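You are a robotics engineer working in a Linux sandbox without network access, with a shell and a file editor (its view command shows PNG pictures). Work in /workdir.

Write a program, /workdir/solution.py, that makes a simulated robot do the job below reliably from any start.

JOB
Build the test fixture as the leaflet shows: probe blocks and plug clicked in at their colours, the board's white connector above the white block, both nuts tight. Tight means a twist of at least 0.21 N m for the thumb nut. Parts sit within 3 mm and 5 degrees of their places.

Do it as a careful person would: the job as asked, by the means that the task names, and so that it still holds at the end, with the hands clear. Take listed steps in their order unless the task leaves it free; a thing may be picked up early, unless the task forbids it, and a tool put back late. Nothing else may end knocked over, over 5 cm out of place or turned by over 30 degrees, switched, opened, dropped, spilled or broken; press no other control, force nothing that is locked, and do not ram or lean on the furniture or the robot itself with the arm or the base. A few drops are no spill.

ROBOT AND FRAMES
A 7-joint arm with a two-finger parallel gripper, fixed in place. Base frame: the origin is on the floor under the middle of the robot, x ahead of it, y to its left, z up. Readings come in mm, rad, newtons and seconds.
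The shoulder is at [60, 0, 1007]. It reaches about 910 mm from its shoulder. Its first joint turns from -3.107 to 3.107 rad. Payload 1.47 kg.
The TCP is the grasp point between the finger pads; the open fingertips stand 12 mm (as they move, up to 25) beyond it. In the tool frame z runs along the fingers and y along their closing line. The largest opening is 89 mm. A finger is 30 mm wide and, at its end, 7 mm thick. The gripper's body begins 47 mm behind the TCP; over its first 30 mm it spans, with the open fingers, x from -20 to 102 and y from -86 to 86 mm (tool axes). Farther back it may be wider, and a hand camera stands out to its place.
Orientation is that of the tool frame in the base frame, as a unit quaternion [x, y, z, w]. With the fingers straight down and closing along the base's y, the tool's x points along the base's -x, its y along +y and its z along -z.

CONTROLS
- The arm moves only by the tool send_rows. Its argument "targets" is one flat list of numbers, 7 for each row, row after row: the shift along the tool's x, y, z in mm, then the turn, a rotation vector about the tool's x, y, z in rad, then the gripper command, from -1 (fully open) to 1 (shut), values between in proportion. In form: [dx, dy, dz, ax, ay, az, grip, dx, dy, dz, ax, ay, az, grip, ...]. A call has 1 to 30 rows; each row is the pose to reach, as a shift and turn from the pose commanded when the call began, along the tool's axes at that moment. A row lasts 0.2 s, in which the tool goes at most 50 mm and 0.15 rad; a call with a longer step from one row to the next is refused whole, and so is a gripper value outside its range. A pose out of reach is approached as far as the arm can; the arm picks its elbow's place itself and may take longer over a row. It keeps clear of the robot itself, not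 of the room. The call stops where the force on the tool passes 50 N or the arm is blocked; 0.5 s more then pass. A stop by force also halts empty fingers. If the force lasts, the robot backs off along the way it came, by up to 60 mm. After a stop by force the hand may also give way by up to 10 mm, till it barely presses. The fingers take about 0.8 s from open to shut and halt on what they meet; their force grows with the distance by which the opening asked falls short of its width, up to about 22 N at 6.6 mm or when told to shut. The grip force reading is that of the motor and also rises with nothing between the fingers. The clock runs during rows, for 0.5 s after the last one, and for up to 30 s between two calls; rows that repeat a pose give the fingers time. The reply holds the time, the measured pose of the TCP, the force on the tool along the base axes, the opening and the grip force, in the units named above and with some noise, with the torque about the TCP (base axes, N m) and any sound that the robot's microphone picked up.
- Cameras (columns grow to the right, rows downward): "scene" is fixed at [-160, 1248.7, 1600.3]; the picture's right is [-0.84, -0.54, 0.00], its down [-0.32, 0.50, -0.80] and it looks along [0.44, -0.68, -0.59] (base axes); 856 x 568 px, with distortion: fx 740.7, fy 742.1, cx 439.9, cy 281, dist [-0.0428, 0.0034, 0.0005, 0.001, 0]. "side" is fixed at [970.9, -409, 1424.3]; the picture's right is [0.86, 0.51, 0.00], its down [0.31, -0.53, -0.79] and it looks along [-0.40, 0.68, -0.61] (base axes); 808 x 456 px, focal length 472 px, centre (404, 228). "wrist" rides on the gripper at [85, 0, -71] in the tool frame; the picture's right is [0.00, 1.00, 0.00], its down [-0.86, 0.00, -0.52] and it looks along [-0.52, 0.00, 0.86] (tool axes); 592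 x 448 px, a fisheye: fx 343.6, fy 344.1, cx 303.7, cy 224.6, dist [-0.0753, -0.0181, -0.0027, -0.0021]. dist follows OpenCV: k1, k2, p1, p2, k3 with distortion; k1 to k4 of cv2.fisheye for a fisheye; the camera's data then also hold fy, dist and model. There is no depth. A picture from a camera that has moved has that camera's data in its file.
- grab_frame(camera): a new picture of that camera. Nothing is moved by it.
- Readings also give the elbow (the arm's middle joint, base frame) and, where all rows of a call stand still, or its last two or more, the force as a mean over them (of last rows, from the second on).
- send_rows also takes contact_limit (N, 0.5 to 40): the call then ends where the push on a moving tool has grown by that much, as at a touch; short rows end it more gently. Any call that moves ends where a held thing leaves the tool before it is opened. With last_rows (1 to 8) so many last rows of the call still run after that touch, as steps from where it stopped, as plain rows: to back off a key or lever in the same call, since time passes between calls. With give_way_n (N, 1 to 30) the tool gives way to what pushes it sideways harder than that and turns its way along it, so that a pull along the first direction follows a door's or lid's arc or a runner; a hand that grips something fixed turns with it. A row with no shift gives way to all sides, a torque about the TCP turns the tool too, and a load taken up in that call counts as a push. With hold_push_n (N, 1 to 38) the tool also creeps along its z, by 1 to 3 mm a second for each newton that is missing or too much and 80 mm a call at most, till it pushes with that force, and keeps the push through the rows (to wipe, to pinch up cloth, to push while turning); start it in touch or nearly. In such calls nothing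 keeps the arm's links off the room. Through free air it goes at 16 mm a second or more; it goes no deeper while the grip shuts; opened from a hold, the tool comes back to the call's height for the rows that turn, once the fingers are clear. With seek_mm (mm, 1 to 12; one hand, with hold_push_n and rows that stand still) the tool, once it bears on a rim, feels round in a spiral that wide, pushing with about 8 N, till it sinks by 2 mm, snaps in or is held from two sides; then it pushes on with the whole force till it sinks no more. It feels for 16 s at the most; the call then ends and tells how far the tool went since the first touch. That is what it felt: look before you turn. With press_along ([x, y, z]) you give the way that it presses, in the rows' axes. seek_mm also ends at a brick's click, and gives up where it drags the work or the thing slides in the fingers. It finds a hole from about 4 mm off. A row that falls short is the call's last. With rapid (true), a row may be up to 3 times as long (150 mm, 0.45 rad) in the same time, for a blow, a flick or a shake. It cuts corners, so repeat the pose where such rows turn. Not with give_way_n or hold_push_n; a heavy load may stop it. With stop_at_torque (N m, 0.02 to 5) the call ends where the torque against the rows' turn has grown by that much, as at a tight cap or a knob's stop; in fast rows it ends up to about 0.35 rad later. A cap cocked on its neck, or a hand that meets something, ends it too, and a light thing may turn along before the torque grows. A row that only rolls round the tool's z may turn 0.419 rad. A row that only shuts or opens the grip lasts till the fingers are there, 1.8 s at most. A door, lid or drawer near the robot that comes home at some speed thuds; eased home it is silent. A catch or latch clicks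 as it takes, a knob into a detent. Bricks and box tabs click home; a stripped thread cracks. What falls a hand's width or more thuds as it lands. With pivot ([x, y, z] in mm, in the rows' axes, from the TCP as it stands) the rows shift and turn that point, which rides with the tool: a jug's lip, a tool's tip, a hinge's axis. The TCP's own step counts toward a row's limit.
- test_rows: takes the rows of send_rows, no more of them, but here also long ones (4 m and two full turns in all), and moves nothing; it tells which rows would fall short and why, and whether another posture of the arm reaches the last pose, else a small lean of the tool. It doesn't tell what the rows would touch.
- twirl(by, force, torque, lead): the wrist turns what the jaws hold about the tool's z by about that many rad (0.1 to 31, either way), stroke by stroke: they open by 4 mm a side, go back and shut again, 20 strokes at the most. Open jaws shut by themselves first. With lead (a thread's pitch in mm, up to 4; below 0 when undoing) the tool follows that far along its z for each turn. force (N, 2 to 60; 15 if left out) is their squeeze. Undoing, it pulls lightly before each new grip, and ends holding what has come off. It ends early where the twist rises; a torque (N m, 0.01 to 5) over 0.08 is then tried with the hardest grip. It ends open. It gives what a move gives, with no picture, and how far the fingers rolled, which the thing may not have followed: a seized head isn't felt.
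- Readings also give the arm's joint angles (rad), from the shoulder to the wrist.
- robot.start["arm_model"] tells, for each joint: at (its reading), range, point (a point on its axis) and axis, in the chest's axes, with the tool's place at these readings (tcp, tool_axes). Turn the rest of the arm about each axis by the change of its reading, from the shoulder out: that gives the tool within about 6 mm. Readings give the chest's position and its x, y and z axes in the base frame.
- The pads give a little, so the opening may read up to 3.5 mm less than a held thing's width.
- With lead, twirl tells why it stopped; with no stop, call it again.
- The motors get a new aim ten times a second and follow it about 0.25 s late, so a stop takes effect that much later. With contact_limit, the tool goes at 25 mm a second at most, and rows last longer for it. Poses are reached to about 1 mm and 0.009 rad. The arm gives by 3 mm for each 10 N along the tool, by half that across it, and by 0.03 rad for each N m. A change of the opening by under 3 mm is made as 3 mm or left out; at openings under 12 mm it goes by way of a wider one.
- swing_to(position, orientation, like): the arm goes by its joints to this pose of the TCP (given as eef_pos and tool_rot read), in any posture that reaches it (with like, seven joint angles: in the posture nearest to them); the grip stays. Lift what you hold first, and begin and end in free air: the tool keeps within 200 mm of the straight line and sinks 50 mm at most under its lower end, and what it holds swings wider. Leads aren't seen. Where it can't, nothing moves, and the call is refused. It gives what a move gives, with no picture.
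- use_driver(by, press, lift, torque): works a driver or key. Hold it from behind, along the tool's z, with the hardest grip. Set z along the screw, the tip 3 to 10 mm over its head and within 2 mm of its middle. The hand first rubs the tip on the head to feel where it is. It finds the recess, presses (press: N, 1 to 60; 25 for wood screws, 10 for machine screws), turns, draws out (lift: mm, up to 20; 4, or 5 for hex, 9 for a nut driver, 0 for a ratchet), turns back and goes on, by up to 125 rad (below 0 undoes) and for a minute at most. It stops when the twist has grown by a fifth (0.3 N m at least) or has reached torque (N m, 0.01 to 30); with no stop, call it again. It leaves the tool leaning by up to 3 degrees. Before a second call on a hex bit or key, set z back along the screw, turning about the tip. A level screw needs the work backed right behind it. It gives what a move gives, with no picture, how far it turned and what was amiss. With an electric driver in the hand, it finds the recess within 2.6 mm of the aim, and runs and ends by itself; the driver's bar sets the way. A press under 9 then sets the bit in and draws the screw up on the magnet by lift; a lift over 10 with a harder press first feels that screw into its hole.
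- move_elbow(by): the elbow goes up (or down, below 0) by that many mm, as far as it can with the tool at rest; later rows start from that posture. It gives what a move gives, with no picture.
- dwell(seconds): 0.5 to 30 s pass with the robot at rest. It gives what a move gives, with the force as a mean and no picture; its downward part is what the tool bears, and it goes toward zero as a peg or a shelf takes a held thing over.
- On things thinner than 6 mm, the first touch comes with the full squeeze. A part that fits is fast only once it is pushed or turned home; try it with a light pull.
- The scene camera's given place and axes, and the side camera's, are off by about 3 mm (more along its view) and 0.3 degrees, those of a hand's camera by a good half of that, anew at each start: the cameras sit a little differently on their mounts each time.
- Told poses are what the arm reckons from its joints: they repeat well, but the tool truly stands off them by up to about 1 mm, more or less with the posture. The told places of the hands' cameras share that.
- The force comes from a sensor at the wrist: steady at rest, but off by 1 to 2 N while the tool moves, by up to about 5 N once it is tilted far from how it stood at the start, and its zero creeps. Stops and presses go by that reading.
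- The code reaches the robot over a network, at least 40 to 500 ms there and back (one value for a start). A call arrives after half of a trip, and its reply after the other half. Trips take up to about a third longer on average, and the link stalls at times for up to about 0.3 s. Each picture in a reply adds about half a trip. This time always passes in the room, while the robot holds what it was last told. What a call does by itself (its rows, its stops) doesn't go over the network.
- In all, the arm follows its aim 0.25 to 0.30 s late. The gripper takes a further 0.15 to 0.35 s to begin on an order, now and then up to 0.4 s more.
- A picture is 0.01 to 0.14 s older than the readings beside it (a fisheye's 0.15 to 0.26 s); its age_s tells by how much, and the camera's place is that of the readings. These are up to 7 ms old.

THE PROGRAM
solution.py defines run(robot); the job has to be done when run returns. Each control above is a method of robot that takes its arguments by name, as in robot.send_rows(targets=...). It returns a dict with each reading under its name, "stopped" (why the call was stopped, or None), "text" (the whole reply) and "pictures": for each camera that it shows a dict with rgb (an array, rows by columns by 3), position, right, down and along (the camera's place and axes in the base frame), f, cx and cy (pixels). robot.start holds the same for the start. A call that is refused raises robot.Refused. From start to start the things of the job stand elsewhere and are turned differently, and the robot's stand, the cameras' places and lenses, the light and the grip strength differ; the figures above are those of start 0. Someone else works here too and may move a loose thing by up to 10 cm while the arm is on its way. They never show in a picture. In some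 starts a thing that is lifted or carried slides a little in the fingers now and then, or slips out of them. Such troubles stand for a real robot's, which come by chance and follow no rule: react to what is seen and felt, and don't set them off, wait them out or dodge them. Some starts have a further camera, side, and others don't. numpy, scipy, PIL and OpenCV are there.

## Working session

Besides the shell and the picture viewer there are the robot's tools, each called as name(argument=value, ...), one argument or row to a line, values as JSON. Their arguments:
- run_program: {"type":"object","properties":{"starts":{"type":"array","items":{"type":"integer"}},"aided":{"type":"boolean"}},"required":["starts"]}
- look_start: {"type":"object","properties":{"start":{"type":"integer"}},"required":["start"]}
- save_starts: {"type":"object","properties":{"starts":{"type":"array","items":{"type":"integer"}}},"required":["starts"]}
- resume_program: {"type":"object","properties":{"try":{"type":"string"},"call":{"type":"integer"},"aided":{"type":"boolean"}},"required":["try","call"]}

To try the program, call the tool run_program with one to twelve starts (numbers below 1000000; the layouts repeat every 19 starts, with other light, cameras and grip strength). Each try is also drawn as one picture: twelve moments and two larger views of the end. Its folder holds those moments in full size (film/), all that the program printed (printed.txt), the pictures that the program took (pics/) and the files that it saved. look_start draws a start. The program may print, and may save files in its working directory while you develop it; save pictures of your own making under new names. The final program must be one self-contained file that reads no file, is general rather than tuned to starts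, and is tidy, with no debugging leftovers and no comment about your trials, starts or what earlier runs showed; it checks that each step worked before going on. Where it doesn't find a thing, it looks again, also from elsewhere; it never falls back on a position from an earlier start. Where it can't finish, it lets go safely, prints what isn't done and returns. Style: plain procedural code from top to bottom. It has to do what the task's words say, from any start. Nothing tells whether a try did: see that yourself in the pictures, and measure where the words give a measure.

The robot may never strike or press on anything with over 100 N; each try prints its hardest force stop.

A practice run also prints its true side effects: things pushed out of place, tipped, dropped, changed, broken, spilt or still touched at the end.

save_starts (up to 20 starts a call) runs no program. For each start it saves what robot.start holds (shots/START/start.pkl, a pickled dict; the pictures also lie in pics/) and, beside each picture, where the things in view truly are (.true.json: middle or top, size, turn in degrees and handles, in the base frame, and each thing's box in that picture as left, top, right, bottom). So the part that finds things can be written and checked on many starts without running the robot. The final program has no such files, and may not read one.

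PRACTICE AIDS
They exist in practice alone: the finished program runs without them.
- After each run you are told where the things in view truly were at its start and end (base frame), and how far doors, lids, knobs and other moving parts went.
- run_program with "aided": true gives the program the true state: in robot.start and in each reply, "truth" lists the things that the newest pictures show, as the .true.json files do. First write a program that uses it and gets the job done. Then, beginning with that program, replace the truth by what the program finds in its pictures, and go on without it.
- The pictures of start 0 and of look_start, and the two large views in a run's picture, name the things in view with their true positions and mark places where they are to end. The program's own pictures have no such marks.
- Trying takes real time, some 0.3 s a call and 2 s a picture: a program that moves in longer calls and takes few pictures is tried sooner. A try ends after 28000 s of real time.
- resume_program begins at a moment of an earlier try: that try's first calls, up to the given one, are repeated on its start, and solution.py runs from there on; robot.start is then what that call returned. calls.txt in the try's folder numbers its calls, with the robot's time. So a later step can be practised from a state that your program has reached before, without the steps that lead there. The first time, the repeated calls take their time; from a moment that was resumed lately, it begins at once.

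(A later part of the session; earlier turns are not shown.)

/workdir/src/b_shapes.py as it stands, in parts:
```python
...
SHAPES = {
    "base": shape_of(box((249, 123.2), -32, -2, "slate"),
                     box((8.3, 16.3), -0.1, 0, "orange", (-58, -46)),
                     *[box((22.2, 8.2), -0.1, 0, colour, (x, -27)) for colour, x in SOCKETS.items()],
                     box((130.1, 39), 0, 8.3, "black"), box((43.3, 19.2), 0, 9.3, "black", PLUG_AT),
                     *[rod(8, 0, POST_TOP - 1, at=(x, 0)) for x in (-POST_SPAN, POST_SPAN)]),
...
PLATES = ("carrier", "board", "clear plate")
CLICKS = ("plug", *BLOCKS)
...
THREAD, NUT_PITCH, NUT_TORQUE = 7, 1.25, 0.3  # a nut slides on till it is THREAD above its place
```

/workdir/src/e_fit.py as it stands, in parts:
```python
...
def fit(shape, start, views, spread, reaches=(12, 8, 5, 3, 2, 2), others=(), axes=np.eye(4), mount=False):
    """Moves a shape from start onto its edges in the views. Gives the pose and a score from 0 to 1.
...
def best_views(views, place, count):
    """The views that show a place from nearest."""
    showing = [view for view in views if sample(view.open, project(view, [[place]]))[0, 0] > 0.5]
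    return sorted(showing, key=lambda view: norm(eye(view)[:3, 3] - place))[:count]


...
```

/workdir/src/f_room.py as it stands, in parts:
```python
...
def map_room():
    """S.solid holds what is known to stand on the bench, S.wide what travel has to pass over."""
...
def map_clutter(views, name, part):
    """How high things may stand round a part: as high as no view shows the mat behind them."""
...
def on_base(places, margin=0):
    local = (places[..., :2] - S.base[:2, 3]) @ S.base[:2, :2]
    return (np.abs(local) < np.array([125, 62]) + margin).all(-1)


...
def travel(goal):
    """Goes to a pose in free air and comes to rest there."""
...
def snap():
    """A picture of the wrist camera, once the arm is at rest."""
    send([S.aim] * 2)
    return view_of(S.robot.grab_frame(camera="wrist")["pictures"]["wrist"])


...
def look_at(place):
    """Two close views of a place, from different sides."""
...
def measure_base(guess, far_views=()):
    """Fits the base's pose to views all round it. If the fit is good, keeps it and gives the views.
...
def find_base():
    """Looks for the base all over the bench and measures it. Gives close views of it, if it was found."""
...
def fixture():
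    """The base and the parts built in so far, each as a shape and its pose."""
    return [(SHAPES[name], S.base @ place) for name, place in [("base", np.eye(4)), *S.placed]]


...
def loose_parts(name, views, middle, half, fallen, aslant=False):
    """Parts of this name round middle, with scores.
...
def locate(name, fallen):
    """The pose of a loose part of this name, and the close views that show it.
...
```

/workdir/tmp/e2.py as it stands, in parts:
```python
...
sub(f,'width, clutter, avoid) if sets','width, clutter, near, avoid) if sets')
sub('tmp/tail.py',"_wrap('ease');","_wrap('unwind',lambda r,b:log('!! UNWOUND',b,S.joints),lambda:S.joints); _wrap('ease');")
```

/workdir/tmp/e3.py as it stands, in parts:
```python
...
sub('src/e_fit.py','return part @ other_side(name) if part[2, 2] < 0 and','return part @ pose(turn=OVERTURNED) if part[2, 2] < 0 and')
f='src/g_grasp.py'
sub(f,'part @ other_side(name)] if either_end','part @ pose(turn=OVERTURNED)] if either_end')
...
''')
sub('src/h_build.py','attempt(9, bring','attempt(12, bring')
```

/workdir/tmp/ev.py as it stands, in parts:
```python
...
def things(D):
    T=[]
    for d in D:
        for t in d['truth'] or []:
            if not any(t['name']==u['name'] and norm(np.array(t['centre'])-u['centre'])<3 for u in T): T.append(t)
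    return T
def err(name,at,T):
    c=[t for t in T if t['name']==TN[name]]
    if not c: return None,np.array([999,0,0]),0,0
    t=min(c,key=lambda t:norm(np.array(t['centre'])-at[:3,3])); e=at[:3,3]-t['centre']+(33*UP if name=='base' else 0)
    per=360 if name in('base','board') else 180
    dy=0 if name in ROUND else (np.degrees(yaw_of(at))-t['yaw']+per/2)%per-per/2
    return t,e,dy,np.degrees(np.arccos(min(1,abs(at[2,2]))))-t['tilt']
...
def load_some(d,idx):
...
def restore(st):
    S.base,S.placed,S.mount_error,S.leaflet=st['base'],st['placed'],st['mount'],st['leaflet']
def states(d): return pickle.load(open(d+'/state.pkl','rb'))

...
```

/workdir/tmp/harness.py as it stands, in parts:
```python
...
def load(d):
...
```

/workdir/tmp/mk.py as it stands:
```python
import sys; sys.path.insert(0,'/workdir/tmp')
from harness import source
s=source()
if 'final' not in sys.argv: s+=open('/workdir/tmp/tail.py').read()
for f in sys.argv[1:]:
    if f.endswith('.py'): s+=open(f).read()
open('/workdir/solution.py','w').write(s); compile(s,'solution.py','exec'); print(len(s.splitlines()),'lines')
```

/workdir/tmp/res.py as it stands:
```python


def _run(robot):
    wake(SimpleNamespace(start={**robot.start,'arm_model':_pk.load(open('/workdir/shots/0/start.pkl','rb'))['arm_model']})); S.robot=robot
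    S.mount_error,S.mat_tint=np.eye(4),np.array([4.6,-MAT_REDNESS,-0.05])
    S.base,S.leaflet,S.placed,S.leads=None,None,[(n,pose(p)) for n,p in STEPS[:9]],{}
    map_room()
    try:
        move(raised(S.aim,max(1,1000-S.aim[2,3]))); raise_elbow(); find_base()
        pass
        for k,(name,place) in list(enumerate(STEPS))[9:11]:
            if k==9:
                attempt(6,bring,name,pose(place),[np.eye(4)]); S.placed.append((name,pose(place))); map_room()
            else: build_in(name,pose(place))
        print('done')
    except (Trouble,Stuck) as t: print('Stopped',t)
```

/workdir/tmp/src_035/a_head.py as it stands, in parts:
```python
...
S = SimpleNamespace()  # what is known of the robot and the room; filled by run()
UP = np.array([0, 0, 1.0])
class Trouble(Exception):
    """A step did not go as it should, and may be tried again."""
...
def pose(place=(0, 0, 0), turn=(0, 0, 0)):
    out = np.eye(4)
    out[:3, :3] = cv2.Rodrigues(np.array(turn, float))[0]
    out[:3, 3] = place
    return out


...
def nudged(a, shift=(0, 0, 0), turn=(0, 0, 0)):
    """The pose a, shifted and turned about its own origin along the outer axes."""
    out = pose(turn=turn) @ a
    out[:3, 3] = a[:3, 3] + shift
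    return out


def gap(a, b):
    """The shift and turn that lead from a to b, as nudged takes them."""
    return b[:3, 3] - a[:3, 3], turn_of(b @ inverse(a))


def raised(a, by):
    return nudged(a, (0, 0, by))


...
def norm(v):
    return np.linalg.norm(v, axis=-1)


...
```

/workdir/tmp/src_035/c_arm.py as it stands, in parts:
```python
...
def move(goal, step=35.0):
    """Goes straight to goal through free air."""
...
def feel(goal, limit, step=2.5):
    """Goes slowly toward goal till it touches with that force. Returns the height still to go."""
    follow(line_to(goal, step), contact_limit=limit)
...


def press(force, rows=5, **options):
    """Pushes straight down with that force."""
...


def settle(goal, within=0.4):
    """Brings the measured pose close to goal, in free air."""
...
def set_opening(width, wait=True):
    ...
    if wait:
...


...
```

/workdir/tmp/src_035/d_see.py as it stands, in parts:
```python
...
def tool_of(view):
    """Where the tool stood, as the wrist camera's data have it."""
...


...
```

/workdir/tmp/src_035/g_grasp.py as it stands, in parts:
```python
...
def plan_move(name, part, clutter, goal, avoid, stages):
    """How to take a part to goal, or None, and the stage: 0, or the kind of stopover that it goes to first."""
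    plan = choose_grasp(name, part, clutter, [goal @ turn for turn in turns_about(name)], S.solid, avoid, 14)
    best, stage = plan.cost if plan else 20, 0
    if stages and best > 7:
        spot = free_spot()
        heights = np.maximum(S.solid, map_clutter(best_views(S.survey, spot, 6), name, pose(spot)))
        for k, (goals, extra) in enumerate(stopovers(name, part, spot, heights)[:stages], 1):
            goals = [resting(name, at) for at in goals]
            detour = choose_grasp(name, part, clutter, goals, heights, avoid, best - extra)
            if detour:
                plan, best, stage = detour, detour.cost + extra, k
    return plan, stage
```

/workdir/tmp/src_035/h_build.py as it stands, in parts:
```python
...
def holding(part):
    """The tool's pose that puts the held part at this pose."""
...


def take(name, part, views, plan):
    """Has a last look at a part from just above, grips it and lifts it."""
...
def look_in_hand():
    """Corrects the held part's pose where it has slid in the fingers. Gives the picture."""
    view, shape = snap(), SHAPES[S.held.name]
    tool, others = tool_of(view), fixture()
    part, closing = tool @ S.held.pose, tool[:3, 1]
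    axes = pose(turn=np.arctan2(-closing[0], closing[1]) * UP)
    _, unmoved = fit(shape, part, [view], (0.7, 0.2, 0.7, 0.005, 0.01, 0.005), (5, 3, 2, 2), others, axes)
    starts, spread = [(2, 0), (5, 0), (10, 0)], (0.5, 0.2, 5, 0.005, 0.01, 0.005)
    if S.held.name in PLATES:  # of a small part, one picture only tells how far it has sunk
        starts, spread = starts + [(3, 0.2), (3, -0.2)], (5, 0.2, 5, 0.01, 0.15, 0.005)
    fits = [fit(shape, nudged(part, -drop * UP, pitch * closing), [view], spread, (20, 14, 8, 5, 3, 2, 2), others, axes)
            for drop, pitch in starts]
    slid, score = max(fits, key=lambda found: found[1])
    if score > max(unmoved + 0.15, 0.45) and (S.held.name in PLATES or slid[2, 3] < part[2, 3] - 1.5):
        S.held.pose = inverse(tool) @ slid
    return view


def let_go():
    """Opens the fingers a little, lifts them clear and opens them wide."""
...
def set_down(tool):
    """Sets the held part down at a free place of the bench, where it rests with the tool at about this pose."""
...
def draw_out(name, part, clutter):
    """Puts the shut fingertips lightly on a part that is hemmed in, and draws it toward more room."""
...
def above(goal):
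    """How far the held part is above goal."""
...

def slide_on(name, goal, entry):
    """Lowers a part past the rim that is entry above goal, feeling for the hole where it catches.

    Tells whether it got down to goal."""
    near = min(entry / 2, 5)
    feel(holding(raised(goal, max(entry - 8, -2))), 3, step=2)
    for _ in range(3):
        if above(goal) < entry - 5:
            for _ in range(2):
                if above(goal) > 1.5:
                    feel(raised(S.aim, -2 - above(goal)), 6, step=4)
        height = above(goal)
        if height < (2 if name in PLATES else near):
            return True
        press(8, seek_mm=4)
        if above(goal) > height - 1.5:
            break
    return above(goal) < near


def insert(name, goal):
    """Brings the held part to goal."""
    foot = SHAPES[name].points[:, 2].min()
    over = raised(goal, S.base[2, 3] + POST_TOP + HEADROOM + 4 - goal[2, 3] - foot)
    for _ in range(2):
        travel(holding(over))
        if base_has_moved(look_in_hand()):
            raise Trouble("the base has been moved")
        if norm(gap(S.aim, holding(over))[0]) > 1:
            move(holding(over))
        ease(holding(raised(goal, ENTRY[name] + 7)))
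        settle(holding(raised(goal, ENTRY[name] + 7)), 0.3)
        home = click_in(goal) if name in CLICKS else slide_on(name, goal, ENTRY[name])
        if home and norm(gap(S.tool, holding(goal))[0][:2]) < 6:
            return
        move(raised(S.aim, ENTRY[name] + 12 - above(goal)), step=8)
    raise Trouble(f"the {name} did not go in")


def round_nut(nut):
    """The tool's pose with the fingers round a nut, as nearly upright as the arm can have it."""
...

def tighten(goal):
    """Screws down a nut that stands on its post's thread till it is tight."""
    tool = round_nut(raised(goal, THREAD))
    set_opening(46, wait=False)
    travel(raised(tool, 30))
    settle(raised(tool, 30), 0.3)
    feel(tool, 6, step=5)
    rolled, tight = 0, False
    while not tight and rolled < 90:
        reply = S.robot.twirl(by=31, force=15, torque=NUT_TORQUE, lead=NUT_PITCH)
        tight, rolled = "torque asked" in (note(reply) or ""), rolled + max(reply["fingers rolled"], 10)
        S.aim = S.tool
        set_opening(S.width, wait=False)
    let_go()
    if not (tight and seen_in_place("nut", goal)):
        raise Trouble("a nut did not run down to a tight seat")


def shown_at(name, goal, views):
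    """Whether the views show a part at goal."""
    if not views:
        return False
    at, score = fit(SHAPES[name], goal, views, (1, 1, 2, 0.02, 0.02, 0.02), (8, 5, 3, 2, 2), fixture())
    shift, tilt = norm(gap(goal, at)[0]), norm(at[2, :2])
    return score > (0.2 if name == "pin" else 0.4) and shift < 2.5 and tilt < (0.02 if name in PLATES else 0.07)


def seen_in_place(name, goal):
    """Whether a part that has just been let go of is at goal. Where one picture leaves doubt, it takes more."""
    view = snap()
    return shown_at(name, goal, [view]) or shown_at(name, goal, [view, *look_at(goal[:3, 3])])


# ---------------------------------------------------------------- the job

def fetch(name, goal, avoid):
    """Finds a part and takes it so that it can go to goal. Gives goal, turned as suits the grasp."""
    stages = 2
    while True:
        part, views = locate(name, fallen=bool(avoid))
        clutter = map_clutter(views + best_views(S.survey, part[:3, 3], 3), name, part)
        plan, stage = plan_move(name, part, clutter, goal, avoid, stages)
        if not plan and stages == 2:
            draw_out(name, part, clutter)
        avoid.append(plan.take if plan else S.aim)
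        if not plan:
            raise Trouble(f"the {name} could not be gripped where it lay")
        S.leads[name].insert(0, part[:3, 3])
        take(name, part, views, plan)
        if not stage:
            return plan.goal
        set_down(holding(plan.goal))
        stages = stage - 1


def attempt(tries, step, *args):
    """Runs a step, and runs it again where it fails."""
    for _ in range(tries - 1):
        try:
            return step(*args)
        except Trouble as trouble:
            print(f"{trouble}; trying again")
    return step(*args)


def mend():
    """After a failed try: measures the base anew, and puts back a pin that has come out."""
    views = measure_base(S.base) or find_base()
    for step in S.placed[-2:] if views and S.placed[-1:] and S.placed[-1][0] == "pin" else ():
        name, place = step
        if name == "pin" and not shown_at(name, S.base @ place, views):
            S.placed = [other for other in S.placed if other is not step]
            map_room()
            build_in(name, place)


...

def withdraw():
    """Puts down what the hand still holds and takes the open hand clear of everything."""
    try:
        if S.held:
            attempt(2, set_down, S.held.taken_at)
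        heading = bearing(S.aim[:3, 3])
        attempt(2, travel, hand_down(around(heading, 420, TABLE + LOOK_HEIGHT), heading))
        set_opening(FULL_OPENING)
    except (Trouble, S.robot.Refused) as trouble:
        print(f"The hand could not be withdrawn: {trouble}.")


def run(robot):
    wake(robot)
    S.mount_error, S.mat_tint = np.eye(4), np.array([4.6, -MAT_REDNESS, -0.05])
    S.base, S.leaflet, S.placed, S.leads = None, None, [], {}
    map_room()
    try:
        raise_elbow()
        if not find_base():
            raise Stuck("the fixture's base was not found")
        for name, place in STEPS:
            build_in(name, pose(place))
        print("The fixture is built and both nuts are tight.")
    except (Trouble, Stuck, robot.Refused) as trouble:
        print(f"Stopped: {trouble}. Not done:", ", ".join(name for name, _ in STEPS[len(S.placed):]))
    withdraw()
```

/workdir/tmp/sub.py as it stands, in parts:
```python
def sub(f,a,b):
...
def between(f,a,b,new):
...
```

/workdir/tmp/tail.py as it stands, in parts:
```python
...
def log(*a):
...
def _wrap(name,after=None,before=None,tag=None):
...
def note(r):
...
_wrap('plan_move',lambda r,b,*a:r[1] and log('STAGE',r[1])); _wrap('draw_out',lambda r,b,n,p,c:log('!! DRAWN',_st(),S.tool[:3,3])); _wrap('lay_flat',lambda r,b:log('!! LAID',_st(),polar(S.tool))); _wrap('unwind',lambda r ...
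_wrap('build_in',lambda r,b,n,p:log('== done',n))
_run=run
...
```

```bash
cd /workdir && cat > tmp/t63.py <<'E'
exec(open('/workdir/tmp/ev.py').read())
out=[]
for d in sys.argv[2:]:
    try: ST=states(d)
    except Exception: continue
    for st in ST:
        if st['what']!='inhand': continue
        restore(st); x=load_some(d,[st['pic']])[0]; v=x['v']; name=st['held']['name']
        tool=tool_of(v); part=tool@st['before']; closing=tool[:3,1]; axes=pose(turn=np.arctan2(-closing[0],closing[1])*UP)
        t,e,_,_=err(name,part,x['truth'] or [])
        if norm(e)>25: continue
        shape=SHAPES[name]; others=fixture()
        a,u=fit(shape, part, [v], (0.7, 0.2, 0.7, 0.005, 0.01, 0.005), (5, 3, 2, 2), others, axes)
        a2,u2=fit(shape, part, [v], (0.4, 0.2, 0.15, 0.003, 0.005, 0.003), (5, 3, 2, 2), others, axes)
        R=[]
        for drop in (0,2,5,10):
            b,s=fit(shape, raised(part,-drop), [v], (0.5, 0.2, 5, 0.005, 0.01, 0.005), (20, 14, 8, 5, 3, 2, 2), others, axes); R.append((s,*gap(part,b)))
        Q=[]
        if name in PLATES:
          for drop,pitch in [(2,0),(5,0),(10,0),(3,.2),(3,-.2)]:
            b,s=fit(shape, nudged(part, -drop * UP, pitch * closing), [v], (5, 0.2, 5, 0.01, 0.15, 0.005), (20, 14, 8, 5, 3, 2, 2), others, axes); Q.append((s,*gap(part,b)))
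        out.append(dict(d=d,call=st['call'],name=name,e=e,tilt=t['tilt'],u=u,ua=gap(part,a),u2=u2,R=R,Q=Q))
pickle.dump(out,open(sys.argv[1],'wb'))
E
(python tmp/t63.py tmp/ih1.pkl runs/036_* runs/033_* runs/031_* &  python tmp/t63.py tmp/ih2.pkl runs/035_* runs/034_* runs/032_*; wait) 2>&1 | tail -5; ls runs | tail -50 | tr '\n' ' '
```

```text
025_start118 025_start128 025_start129 026_start129 027_start97 028_start97 029_start133 029_start134 029_start135 029_start136 029_start138 029_start139 029_start140 029_start141 029_start142 029_start148 030_start140 031_start140 032_start140 033_start140 034_start140 034_start148 034_start152 034_start153 034_start155 034_start156 034_start159 034_start161 034_start165 034_start167 035_start140 035_start175 035_start176 035_start179 035_start181 035_start182 035_start183 035_start185 035_start187 035_start189 036_start191 036_start192 036_start193 036_start194 036_start195 036_start196 036_start197 036_start200 036_start206 036_start219 
```

```bash
cd /workdir && cat > tmp/t64.py <<'E'
import pickle,numpy as np
np.set_printoptions(precision=1,suppress=True,linewidth=200)
O=pickle.load(open('tmp/ih1.pkl','rb'))+pickle.load(open('tmp/ih2.pkl','rb'))
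print(len(O))
for o in O:
    s,sh,tu=max(o['R'],key=lambda r:r[0])
    q=max(o['Q'],key=lambda r:r[0]) if o['Q'] else None
    flag=o['e'][2]>1.5 or (sh[2]<-1.5 and s>o['u2']+0.03) or (q and np.linalg.norm(q[1])>1.8 and q[0]>o['u2']+0.03)
    if flag: print(o['d'][5:],o['call'],o['name'],'true dz %.1f'%-o['e'][2],'| u %.2f u2 %.2f s %.2f dz %.1f'%(o['u'],o['u2'],s,sh[2]), '' if not q else '| q %.2f %s %.1f'%(q[0],q[1],np.degrees(np.linalg.norm(q[2]))))
E
python tmp/t64.py
```

```text
454
036_start195 84 plug true dz -3.0 | u 0.57 u2 0.29 s 0.55 dz -4.0 
036_start195 441 board true dz -4.3 | u 0.32 u2 0.26 s 0.41 dz -4.1 | q 0.43 [ 0.1  0.  -4.1] 1.1
036_start195 837 clear plate true dz -5.7 | u 0.08 u2 0.06 s 0.92 dz -6.2 | q 0.92 [ 0.1  0.8 -6.1] 1.4
036_start200 787 pin true dz -1.7 | u 0.02 u2 0.05 s 0.35 dz -11.4 
036_start200 823 pin true dz 0.1 | u 0.00 u2 0.00 s 0.14 dz -9.3 
036_start200 890 black spacer true dz -7.6 | u 0.43 u2 0.32 s 0.58 dz -7.8 
036_start206 215 white block true dz -2.6 | u 0.63 u2 0.51 s 0.64 dz -2.2 
036_start206 351 carrier true dz -2.6 | u 0.60 u2 0.44 s 0.69 dz -3.2 | q 0.70 [-0.1 -0.1 -3.2] 0.3
036_start219 421 pin true dz -0.3 | u 0.01 u2 0.01 s 0.16 dz -11.1 
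036_start219 456 pin true dz -0.6 | u 0.03 u2 0.06 s 0.27 dz -10.0 
035_start140 182 blue block true dz -2.8 | u 0.63 u2 0.53 s 0.62 dz -2.5 
035_start140 480 black spacer true dz -2.0 | u 0.78 u2 0.59 s 0.78 dz -1.8 
035_start176 116 red block true dz -2.4 | u 0.62 u2 0.49 s 0.76 dz -1.8 
035_start176 364 blue block true dz -1.8 | u 0.80 u2 0.74 s 0.72 dz -1.4 
035_start176 711 clear plate true dz -6.1 | u 0.09 u2 0.06 s 0.89 dz -6.0 | q 0.88 [-0.3 -0.2 -5.9] 1.0
035_start181 85 plug true dz -2.6 | u 0.43 u2 0.40 s 0.49 dz -2.7 
035_start181 118 red block true dz -3.4 | u 0.61 u2 0.55 s 0.63 dz -2.6 
035_start181 390 pin true dz 0.6 | u 0.03 u2 0.03 s 0.12 dz -11.0 
035_start181 1724 board true dz -5.8 | u 0.22 u2 0.16 s 0.43 dz -3.5 | q 0.55 [ 0.9 -1.2 -6.1] 1.3
035_start182 340 pin true dz 0.4 | u 0.45 u2 0.46 s 0.50 dz -9.1 
035_start182 446 black spacer true dz -0.1 | u 0.12 u2 0.11 s 0.19 dz -12.3 
035_start183 74 plug true dz -1.7 | u 0.76 u2 0.44 s 0.85 dz -2.4 
035_start183 516 clear plate true dz -3.6 | u 0.64 u2 0.23 s 0.87 dz -3.7 | q 0.88 [-0.   0.2 -3.7] 0.5
035_start185 570 clear plate true dz 0.0 | u 0.59 u2 0.66 s 0.57 dz -1.0 | q 0.78 [ 4.8  0.4 -2.5] 2.0
035_start189 365 pin true dz 0.6 | u 0.53 u2 0.51 s 0.54 dz -9.5 
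034_start153 523 clear plate true dz 0.5 | u 0.77 u2 0.52 s 0.58 dz -5.6 | q 0.64 [ 1.   0.7 -2.4] 2.3
034_start155 188 yellow block true dz -3.0 | u 0.51 u2 0.51 s 0.55 dz -2.0 
034_start155 415 pin true dz 0.4 | u 0.41 u2 0.41 s 0.49 dz -11.1 
034_start155 488 board true dz -2.6 | u 0.22 u2 0.17 s 0.32 dz -3.6 | q 0.34 [-0.1 -0.2 -3.5] 2.0
034_start161 168 blue block true dz -3.0 | u 0.68 u2 0.39 s 0.76 dz -2.5 
034_start161 321 carrier true dz -5.1 | u 0.51 u2 0.23 s 0.77 dz -5.6 | q 0.77 [ 0.1 -0.2 -5.6] 1.2
034_start165 375 pin true dz 0.3 | u 0.05 u2 0.04 s 0.18 dz -9.6 
034_start165 408 pin true dz -0.0 | u 0.00 u2 0.05 s 0.39 dz -10.6 
```

```bash
cd /workdir && cat tmp/mkres2.py; cat > tmp/t61.py <<'E'
exec(open('/workdir/tmp/ev.py').read())
d='runs/036_start195'
ST=states(d)
st=[s for s in ST if s['what']=='base'][1]; restore(st)
S.shoulder=np.array([60,0,1007.])
D=load_some(d,lambda k,m:st['pic']-5<k<=st['pic'])
V=[x['v'] for x in D]
print([ (t['centre'],t['tilt']) for t in things(D) if 'pin' in t['name']])
ims=[]; P=list(S.placed)
for step in P[-2:]:
    n,p=step; S.placed=[o for o in P if o is not step]; map_room()
    g=S.base@p
    for W in (V,V[:2],V[1:3],V[2:4],V[3:]):
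        at,s=fit(SHAPES[n], g, W, (1, 1, 2, 0.02, 0.02, 0.02), (8, 5, 3, 2, 2), fixture()); print(round(s,2),*gap(g,at))
        F=loose_parts('pin',W,g[:3,3],190,True,True)
        print('    ',[(at[:3,3].round(1),round(np.degrees(np.arccos(at[2,2]))),round(s,2)) for at,s in F[:3]])
E
python tmp/t61.py
```

```text
# usage: mkres2.py nplaced last [extra code]  -> resumes any try: finds the base anew, first step as a retry
import sys,subprocess
n,last=int(sys.argv[1]),int(sys.argv[2]); extra=sys.argv[3] if len(sys.argv)>3 else 'pass'
open('/workdir/tmp/res.py','w').write(f'''

def _run(robot):
    wake(SimpleNamespace(start={{**robot.start,'arm_model':_pk.load(open('/workdir/shots/0/start.pkl','rb'))['arm_model']}})); S.robot=robot
    S.mount_error,S.mat_tint=np.eye(4),np.array([4.6,-MAT_REDNESS,-0.05])
    S.base,S.leaflet,S.placed,S.leads=None,None,[(n,pose(p)) for n,p in STEPS[:{n}]],{{}}
    map_room()
    try:
        move(raised(S.aim,max(1,1000-S.aim[2,3]))); raise_elbow(); find_base()
        {extra}
        for k,(name,place) in list(enumerate(STEPS))[{n}:{last}]:
            if k=={n}:
                attempt(6,bring,name,pose(place),[np.eye(4)]); S.placed.append((name,pose(place))); map_room()
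            else: build_in(name,pose(place))
        print('done')
    except (Trouble,Stuck) as t: print('Stopped',t)
''')
subprocess.run(['python','tmp/mk.py','tmp/res.py'])
[([506.0, -13.0, 809.0], 26), ([506.0, -177.0, 810.0], 27)]
0.38 [-0.42  1.93 -2.27] [-0. -0.  0.]
     [(array([506. , -13.6, 809.7]), 23, np.float64(0.87)), (array([ 504.2, -144.5,  815.5]), 2, np.float64(0.47)), (array([491.3,  70.7, 743.5]), 10, np.float64(0.41))]
0.67 [-0.59  1.22 -1.09] [-0. -0. -0.]
     [(array([505.8, -15.5, 802.6]), 3, np.float64(0.68)), (array([491.7, 123.4, 745.4]), 4, np.float64(0.54)), (array([ 499.9, -148.9,  826.2]), 2, np.float64(0.4))]
0.39 [ 0.63  0.86 -0.33] [-0.  0.  0.]
     [(array([507.2, -12.8, 810.4]), 15, np.float64(0.68)), (array([486. ,   4.4, 834.3]), 1, np.float64(0.46)), (array([518. ,  21.7, 885.5]), 1, np.float64(0.4))]
0.21 [1.29 0.45 1.09] [-0.  0. -0.]
     [(array([506.7, -13. , 810.4]), 18, np.float64(0.81)), (array([494.6,  65.4, 756.3]), 4, np.float64(0.43)), (array([483.9,  19.2, 800.7]), 2, np.float64(0.28))]
0.2 [ 0.36  1.24 -0.25] [-0. -0.  0.]
     [(array([506.2, -13.4, 809.6]), 22, np.float64(0.9)), (array([469.8,  69.9, 741.8]), 4, np.float64(0.42)), (array([490.1,  65.6, 757.3]), 1, np.float64(0.36))]
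0.38 [ 0.25  2.57 -2.42] [-0. -0.  0.]
     [(array([ 506.1, -176.3,  808.8]), 11, np.float64(0.93)), (array([ 546.4, -347. ,  762.5]), 10, np.float64(0.77)), (array([ 427.1, -330.1,  747.2]), 86, np.float64(0.64))]
0.19 [-0.03  0.29 -0.86] [-0.  0. -0.]
     [(array([ 506.3, -176. ,  808.1]), 7, np.float64(0.91)), (array([ 556.9, -362.8,  742.9]), 7, np.float64(0.84)), (array([ 510.6, -319.5,  751.7]), 2, np.float64(0.59))]
0.17 [-0.01  0.48 -0.66] [-0.  0. -0.]
     [(array([ 506.2, -175.8,  809.3]), 8, np.float64(0.96)), (array([ 545.4, -362.1,  745.7]), 9, np.float64(0.85)), (array([ 512.2, -321. ,  748.3]), 6, np.float64(0.72))]
0.33 [-0.21  1.   -1.03] [-0. -0.  0.]
     [(array([ 505.7, -176.5,  809.4]), 17, np.float64(0.93)), (array([ 545.4, -362.1,  745.7]), 9, np.float64(0.85)), (array([ 512.2, -321. ,  748.3]), 6, np.float64(0.72))]
0.38 [ 0.02  0.37 -1.37] [-0.  0.  0.]
     [(array([ 505.7, -176.6,  809.5]), 16, np.float64(0.94)), (array([ 324.6, -238.4,  752.5]), 86, np.float64(0.45)), (array([ 526.9, -295.9,  748.3]), 0, np.float64(0.42))]
```

```bash
cd /workdir && cp -r src tmp/src_036 && python - <<'E'
exec(open('tmp/sub.py').read())
H='src/h_build.py'
sub(H,'''    _, unmoved = fit(shape, part, [view], (0.7, 0.2, 0.7, 0.005, 0.01, 0.005), (5, 3, 2, 2), others, axes)
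''','''    _, unmoved = fit(shape, part, [view], (0.7, 0.2, 0.15, 0.005, 0.01, 0.005), (5, 3, 2, 2), others, axes)
''')
sub(H,'''    if score > max(unmoved + 0.15, 0.45) and (S.held.name in PLATES or slid[2, 3] < part[2, 3] - 1.5):
''','''    if score > max(1.35 * unmoved, least) and slid[2, 3] < part[2, 3] - 1.5:
''')
sub(H,'''    starts, spread = [(2, 0), (5, 0), (10, 0)], (0.5, 0.2, 5, 0.005, 0.01, 0.005)
''','''    starts, spread, least = [(2, 0), (5, 0), (10, 0)], (0.5, 0.2, 5, 0.005, 0.01, 0.005), 0.45
''')
sub(H,'''        starts, spread = starts + [(3, 0.2), (3, -0.2)], (5, 0.2, 5, 0.01, 0.15, 0.005)
''','''        starts, spread, least = starts + [(3, 0.2), (3, -0.2)], (5, 0.2, 5, 0.01, 0.15, 0.005), 0.3
''')
sub(H,'''    if score > max(1.35 * unmoved, least) and slid[2, 3] < part[2, 3] - 1.5:
''','''    if score > max(1.35 * unmoved, least) and (S.held.name in PLATES or slid[2, 3] < part[2, 3] - 1.5):
''')
between(H,'def slide_on','def insert','''def slide_on(name, goal, entry):
    """Lowers a part past the rim that is entry above goal, feeling for the hole where it catches.

    Tells whether it got down to goal, or so near that it will settle there."""
    near = 2 if name in PLATES else min(entry / 2, 5)
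    feel(holding(raised(goal, max(entry - 8, -2))), 3, step=2)
    for _ in range(3):
        if above(goal) < entry - 5:
            for _ in range(2):
                if above(goal) > 1.5:
                    feel(raised(S.aim, -2 - above(goal)), 6, step=4)
        if above(goal) > near:
            look_in_hand()
        height, caught = above(goal), S.tool
        if height <= near:
            return True
        press(8, seek_mm=4)
        if above(goal) > height - 1.5:
            move(caught)  # takes the sideways load off
            break
    return above(goal) < min(entry - 2, 6)


''')
between(H,'def tighten','# ---------------------------------------------------------------- the job','''def tighten(goal):
    """Screws down a nut that stands on its post's thread till it is tight."""
    tool = round_nut(raised(goal, THREAD))
    set_opening(46, wait=False)
    travel(raised(tool, 30))
    settle(raised(tool, 30), 0.3)
    feel(raised(tool, -THREAD) if shown_at("nut", goal, [snap()], 0.8) else tool, 6, step=5)
    rolled, tight = 0, False
    while not tight and rolled < 90:
        reply = S.robot.twirl(by=31, force=15, torque=NUT_TORQUE, lead=NUT_PITCH)
        tight, rolled = "torque asked" in (note(reply) or ""), rolled + max(reply["fingers rolled"], 10)
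        S.aim = S.tool
        set_opening(S.width, wait=False)
    let_go()
    if not (tight and seen_in_place("nut", goal)):
        raise Trouble("a nut did not run down to a tight seat")


def shown_at(name, goal, views, least):
    """Whether the views show a part at goal, with at least this score."""
    if not views:
        return False
    at, score = fit(SHAPES[name], goal, views, (1, 1, 2, 0.02, 0.02, 0.02), (8, 5, 3, 2, 2), fixture())
    return score > least and norm(gap(goal, at)[0]) < 2.5 and norm(at[2, :2]) < (0.025 if name in PLATES else 0.07)


def seen_in_place(name, goal):
    """Whether a part is at goal. Where a picture from here leaves doubt, it takes more from other sides."""
    view = snap()
    return (shown_at(name, goal, [view], 0.8)
            or shown_at(name, goal, [view, *look_at(goal[:3, 3])], 0.75 if name == "pin" else 0.4))


''')
between(H,'def fetch','def withdraw','''def fetch(name, goal, avoid):
    """Finds a part and takes it so that it can go to goal. Gives goal, turned as suits the grasp."""
    stages = 2
    while True:
        part, views = locate(name, fallen=bool(avoid))
        if name == "board" and avoid and not on_base(part[:3, 3]):
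            check_pins()
        clutter = map_clutter(views + best_views(S.survey, part[:3, 3], 3), name, part)
        plan, stage = plan_move(name, part, clutter, goal, avoid, stages)
        if not plan and stages == 2:
            draw_out(name, part, clutter)
        avoid.append(plan.take if plan else S.aim)
        if not plan:
            raise Trouble(f"the {name} could not be gripped where it lay")
        S.leads[name].insert(0, part[:3, 3])
        take(name, part, views, plan)
        if not stage:
            return plan.goal
        set_down(holding(plan.goal))
        stages = stage - 1


def attempt(tries, step, *args):
    """Runs a step, and runs it again where it fails."""
    for _ in range(tries - 1):
        try:
            return step(*args)
        except Trouble as trouble:
            print(f"{trouble}; trying again")
    return step(*args)


def check_pins():
    """Puts back a pin that a try with the board has pulled or knocked out."""
    for step in [step for step in S.placed if step[0] == "pin"]:
        S.placed = [other for other in S.placed if other is not step]
        S.leads["pin"] = [(S.base @ step[1])[:3, 3]]
        map_room()
        build_in(*step, [S.aim])


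def bring(name, place, avoid):
    """Takes a part to this place in the fixture and lets go of it. avoid gathers the tool poses tried on it."""
    if S.held:
        set_down(S.held.taken_at)
        if not measure_base(S.base):
            find_base()
    elif avoid and name not in CLICKS and seen_in_place(name, S.base @ place):
        return
    goal = fetch(name, S.base @ place, avoid)
    insert(name, goal)
    attempt(2, let_go)
    if name not in CLICKS and not seen_in_place(name, goal):
        S.leads[name].insert(0, goal[:3, 3])
        raise Trouble(f"the {name} is not in its place")


def build_in(name, place, avoid):
    """One step of the leaflet."""
    attempt(12, bring, name, raised(place, THREAD) if name == "nut" else place, avoid)
    if name == "nut":
        attempt(3, tighten, S.base @ place)
    S.placed.append((name, place))
    map_room()


''')
sub(H,'build_in(name, pose(place))','build_in(name, pose(place), [])')
sub('src/g_grasp.py','''    best, stage = plan.cost if plan else 20, 0
''','''    covers_pins = name == "board" and on_base(part[:3, 3])  # they have to be checked before it goes back on
    best, stage = plan.cost if plan and not covers_pins else 20, 0
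''')
sub('tmp/tail.py',"_wrap('build_in',lambda r,b,n,p:log('== done',n))","_wrap('build_in',lambda r,b,n,p,a:log('== done',n))")
sub('tmp/mkres2.py',"else: build_in(name,pose(place))","else: build_in(name,pose(place),[])")
E
sed -n 455,460p runs/036_start195/calls.txt | cut -c1-150;  sed -n 425,436p runs/036_start195/calls.txt | cut -c1-150; python tmp/mkres2.py 10 11 && python tmp/lint.py
```

```text
455 877.0 s send_rows
456 878.1 s send_rows
457 880.1 s send_rows
458 885.7 s send_rows
459 887.1 s send_rows
460 887.5 s grab_frame
425 789.6 s send_rows
426 791.2 s send_rows
427 794.0 s send_rows
428 795.4 s send_rows
429 795.8 s grab_frame
430 801.3 s send_rows
431 802.5 s send_rows
432 803.7 s send_rows
433 804.9 s send_rows
434 806.0 s send_rows
435 808.6 s send_rows
436 826.1 s send_rows
1672 lines
unused []
long []
```

resume_program(
  try="036_start195",
  call=457,
  aided=true,
)

```text
start 195: the program ran to its end; ended at 1899 s after 553 calls; force stops 0; side effects: none; picture: runs/037_start195/film.png
truly, at the start (base frame, mm): fixture base middle [506.0, -100.0, 805.0], turned -90.0 degrees; brown carrier plate middle [451.0, -390.0, 756.0], turned -90.0 degrees; sample board middle [541.0, -390.0, 764.0], turned -90.0 degrees; clear pressure plate middle [712.0, 236.0, 757.0], turned 0.0 degrees; short brass spacer middle [519.0, 178.0, 748.0], turned -84.0 degrees; long black spacer middle [288.0, -48.0, 760.0], turned -64.0 degrees; locating pin middle [339.0, 235.0, 752.0], turned 73.0 degrees; short brass spacer middle [314.0, -109.0, 751.0], turned -11.0 degrees; long black spacer middle [377.0, -114.0, 760.0], turned 107.0 degrees; locating pin middle [604.0, -145.0, 752.0], turned -123.0 degrees; red probe block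 middle [541.0, 250.0, 759.0], turned 21.0 degrees; yellow probe block middle [421.0, 101.0, 759.0], turned 163.0 degrees; blue probe block middle [403.0, 303.0, 759.0], turned 95.0 degrees; white probe block middle [294.0, 173.0, 759.0], turned -46.0 degrees; orange coding plug middle [297.0, -316.0, 753.0], turned -36.0 degrees; thumb nut middle [324.0, -230.0, 748.0], turned -2.0 degrees
truly, at the end (base frame, mm): fixture base middle [506.0, -100.0, 805.0], turned -90.0 degrees; brown carrier plate middle [506.0, -99.0, 798.0], turned -90.0 degrees; sample board middle [506.0, -100.0, 824.0], turned -90.0 degrees; clear pressure plate middle [712.0, 236.0, 757.0], turned 0.0 degrees; short brass spacer middle [506.0, -207.0, 783.0], turned 68.0 degrees; long black spacer middle [288.0, -48.0, 760.0], turned -64.0 degrees; locating pin middle [506.0, -18.0, 807.0], turned -57.0 degrees; short brass spacer middle [506.0, 8.0, 783.0], turned 22.0 degrees; long black spacer middle [377.0, -114.0, 760.0], turned 107.0 degrees; locating pin middle [506.0, -182.0, 807.0], turned -4.0 degrees; red probe block middle [506.0, -49.0, 793.0], turned -90.0 degrees; yellow probe block middle [506.0, -83.0, 793.0], turned 90.0 degrees; blue probe block middle [506.0, -117.0, 793.0], turned 90.0 degrees; white probe block middle [506.0, -151.0, 793.0], turned 90.0 degrees; orange coding plug middle [460.0, -12.0, 787.0], turned -89.0 degrees; thumb nut middle [324.0, -230.0, 748.0], turned -2.0 degrees
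the pin could not be gripped where it lay; trying again
the arm stopped on its way: fell short; trying again
the pin slipped out of the fingers; trying again
done
calls 549 pics 128 time 1898.0 real 1048
```

resume_program(
  try="036_start195",
  call=582,
  aided=true,
)

```text
start 195: the program ran to its end; ended at 1746 s after 350 calls; force stops 0; side effects: none; picture: runs/038_start195/film.png
truly, at the start (base frame, mm): fixture base middle [506.0, -100.0, 805.0], turned -90.0 degrees; brown carrier plate middle [451.0, -390.0, 756.0], turned -90.0 degrees; sample board middle [541.0, -390.0, 764.0], turned -90.0 degrees; clear pressure plate middle [712.0, 236.0, 757.0], turned 0.0 degrees; short brass spacer middle [519.0, 178.0, 748.0], turned -84.0 degrees; long black spacer middle [288.0, -48.0, 760.0], turned -64.0 degrees; locating pin middle [339.0, 235.0, 752.0], turned 73.0 degrees; short brass spacer middle [314.0, -109.0, 751.0], turned -11.0 degrees; long black spacer middle [377.0, -114.0, 760.0], turned 107.0 degrees; locating pin middle [604.0, -145.0, 752.0], turned -123.0 degrees; red probe block middle [541.0, 250.0, 759.0], turned 21.0 degrees; yellow probe block middle [421.0, 101.0, 759.0], turned 163.0 degrees; blue probe block middle [403.0, 303.0, 759.0], turned 95.0 degrees; white probe block middle [294.0, 173.0, 759.0], turned -46.0 degrees; orange coding plug middle [297.0, -316.0, 753.0], turned -36.0 degrees; thumb nut middle [324.0, -230.0, 748.0], turned -2.0 degrees
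truly, at the end (base frame, mm): fixture base middle [506.0, -100.0, 805.0], turned -90.0 degrees; brown carrier plate middle [506.0, -100.0, 798.0], turned -90.0 degrees; sample board middle [376.0, 387.0, 752.0], turned -45.0 degrees; clear pressure plate middle [712.0, 236.0, 757.0], turned 0.0 degrees; short brass spacer middle [506.0, -208.0, 783.0], turned 68.0 degrees; long black spacer middle [288.0, -48.0, 760.0], turned -64.0 degrees; locating pin middle [472.0, -16.0, 804.0], turned 0.0 degrees; long black spacer middle [377.0, -114.0, 760.0], turned 107.0 degrees; locating pin middle [494.0, -164.0, 808.0], turned -175.0 degrees; red probe block middle [506.0, -49.0, 793.0], turned -90.0 degrees; yellow probe block middle [506.0, -83.0, 793.0], turned 90.0 degrees; blue probe block middle [506.0, -117.0, 793.0], turned 90.0 degrees; white probe block middle [506.0, -151.0, 793.0], turned 90.0 degrees; orange coding plug middle [460.0, -12.0, 787.0], turned -89.0 degrees; thumb nut middle [324.0, -230.0, 748.0], turned -2.0 degrees; thumb nut middle [377.0, -497.0, 748.0], turned -80.0 degrees
Stopped no pin was found
calls 350 pics 106 time 1745.5 real 587
```

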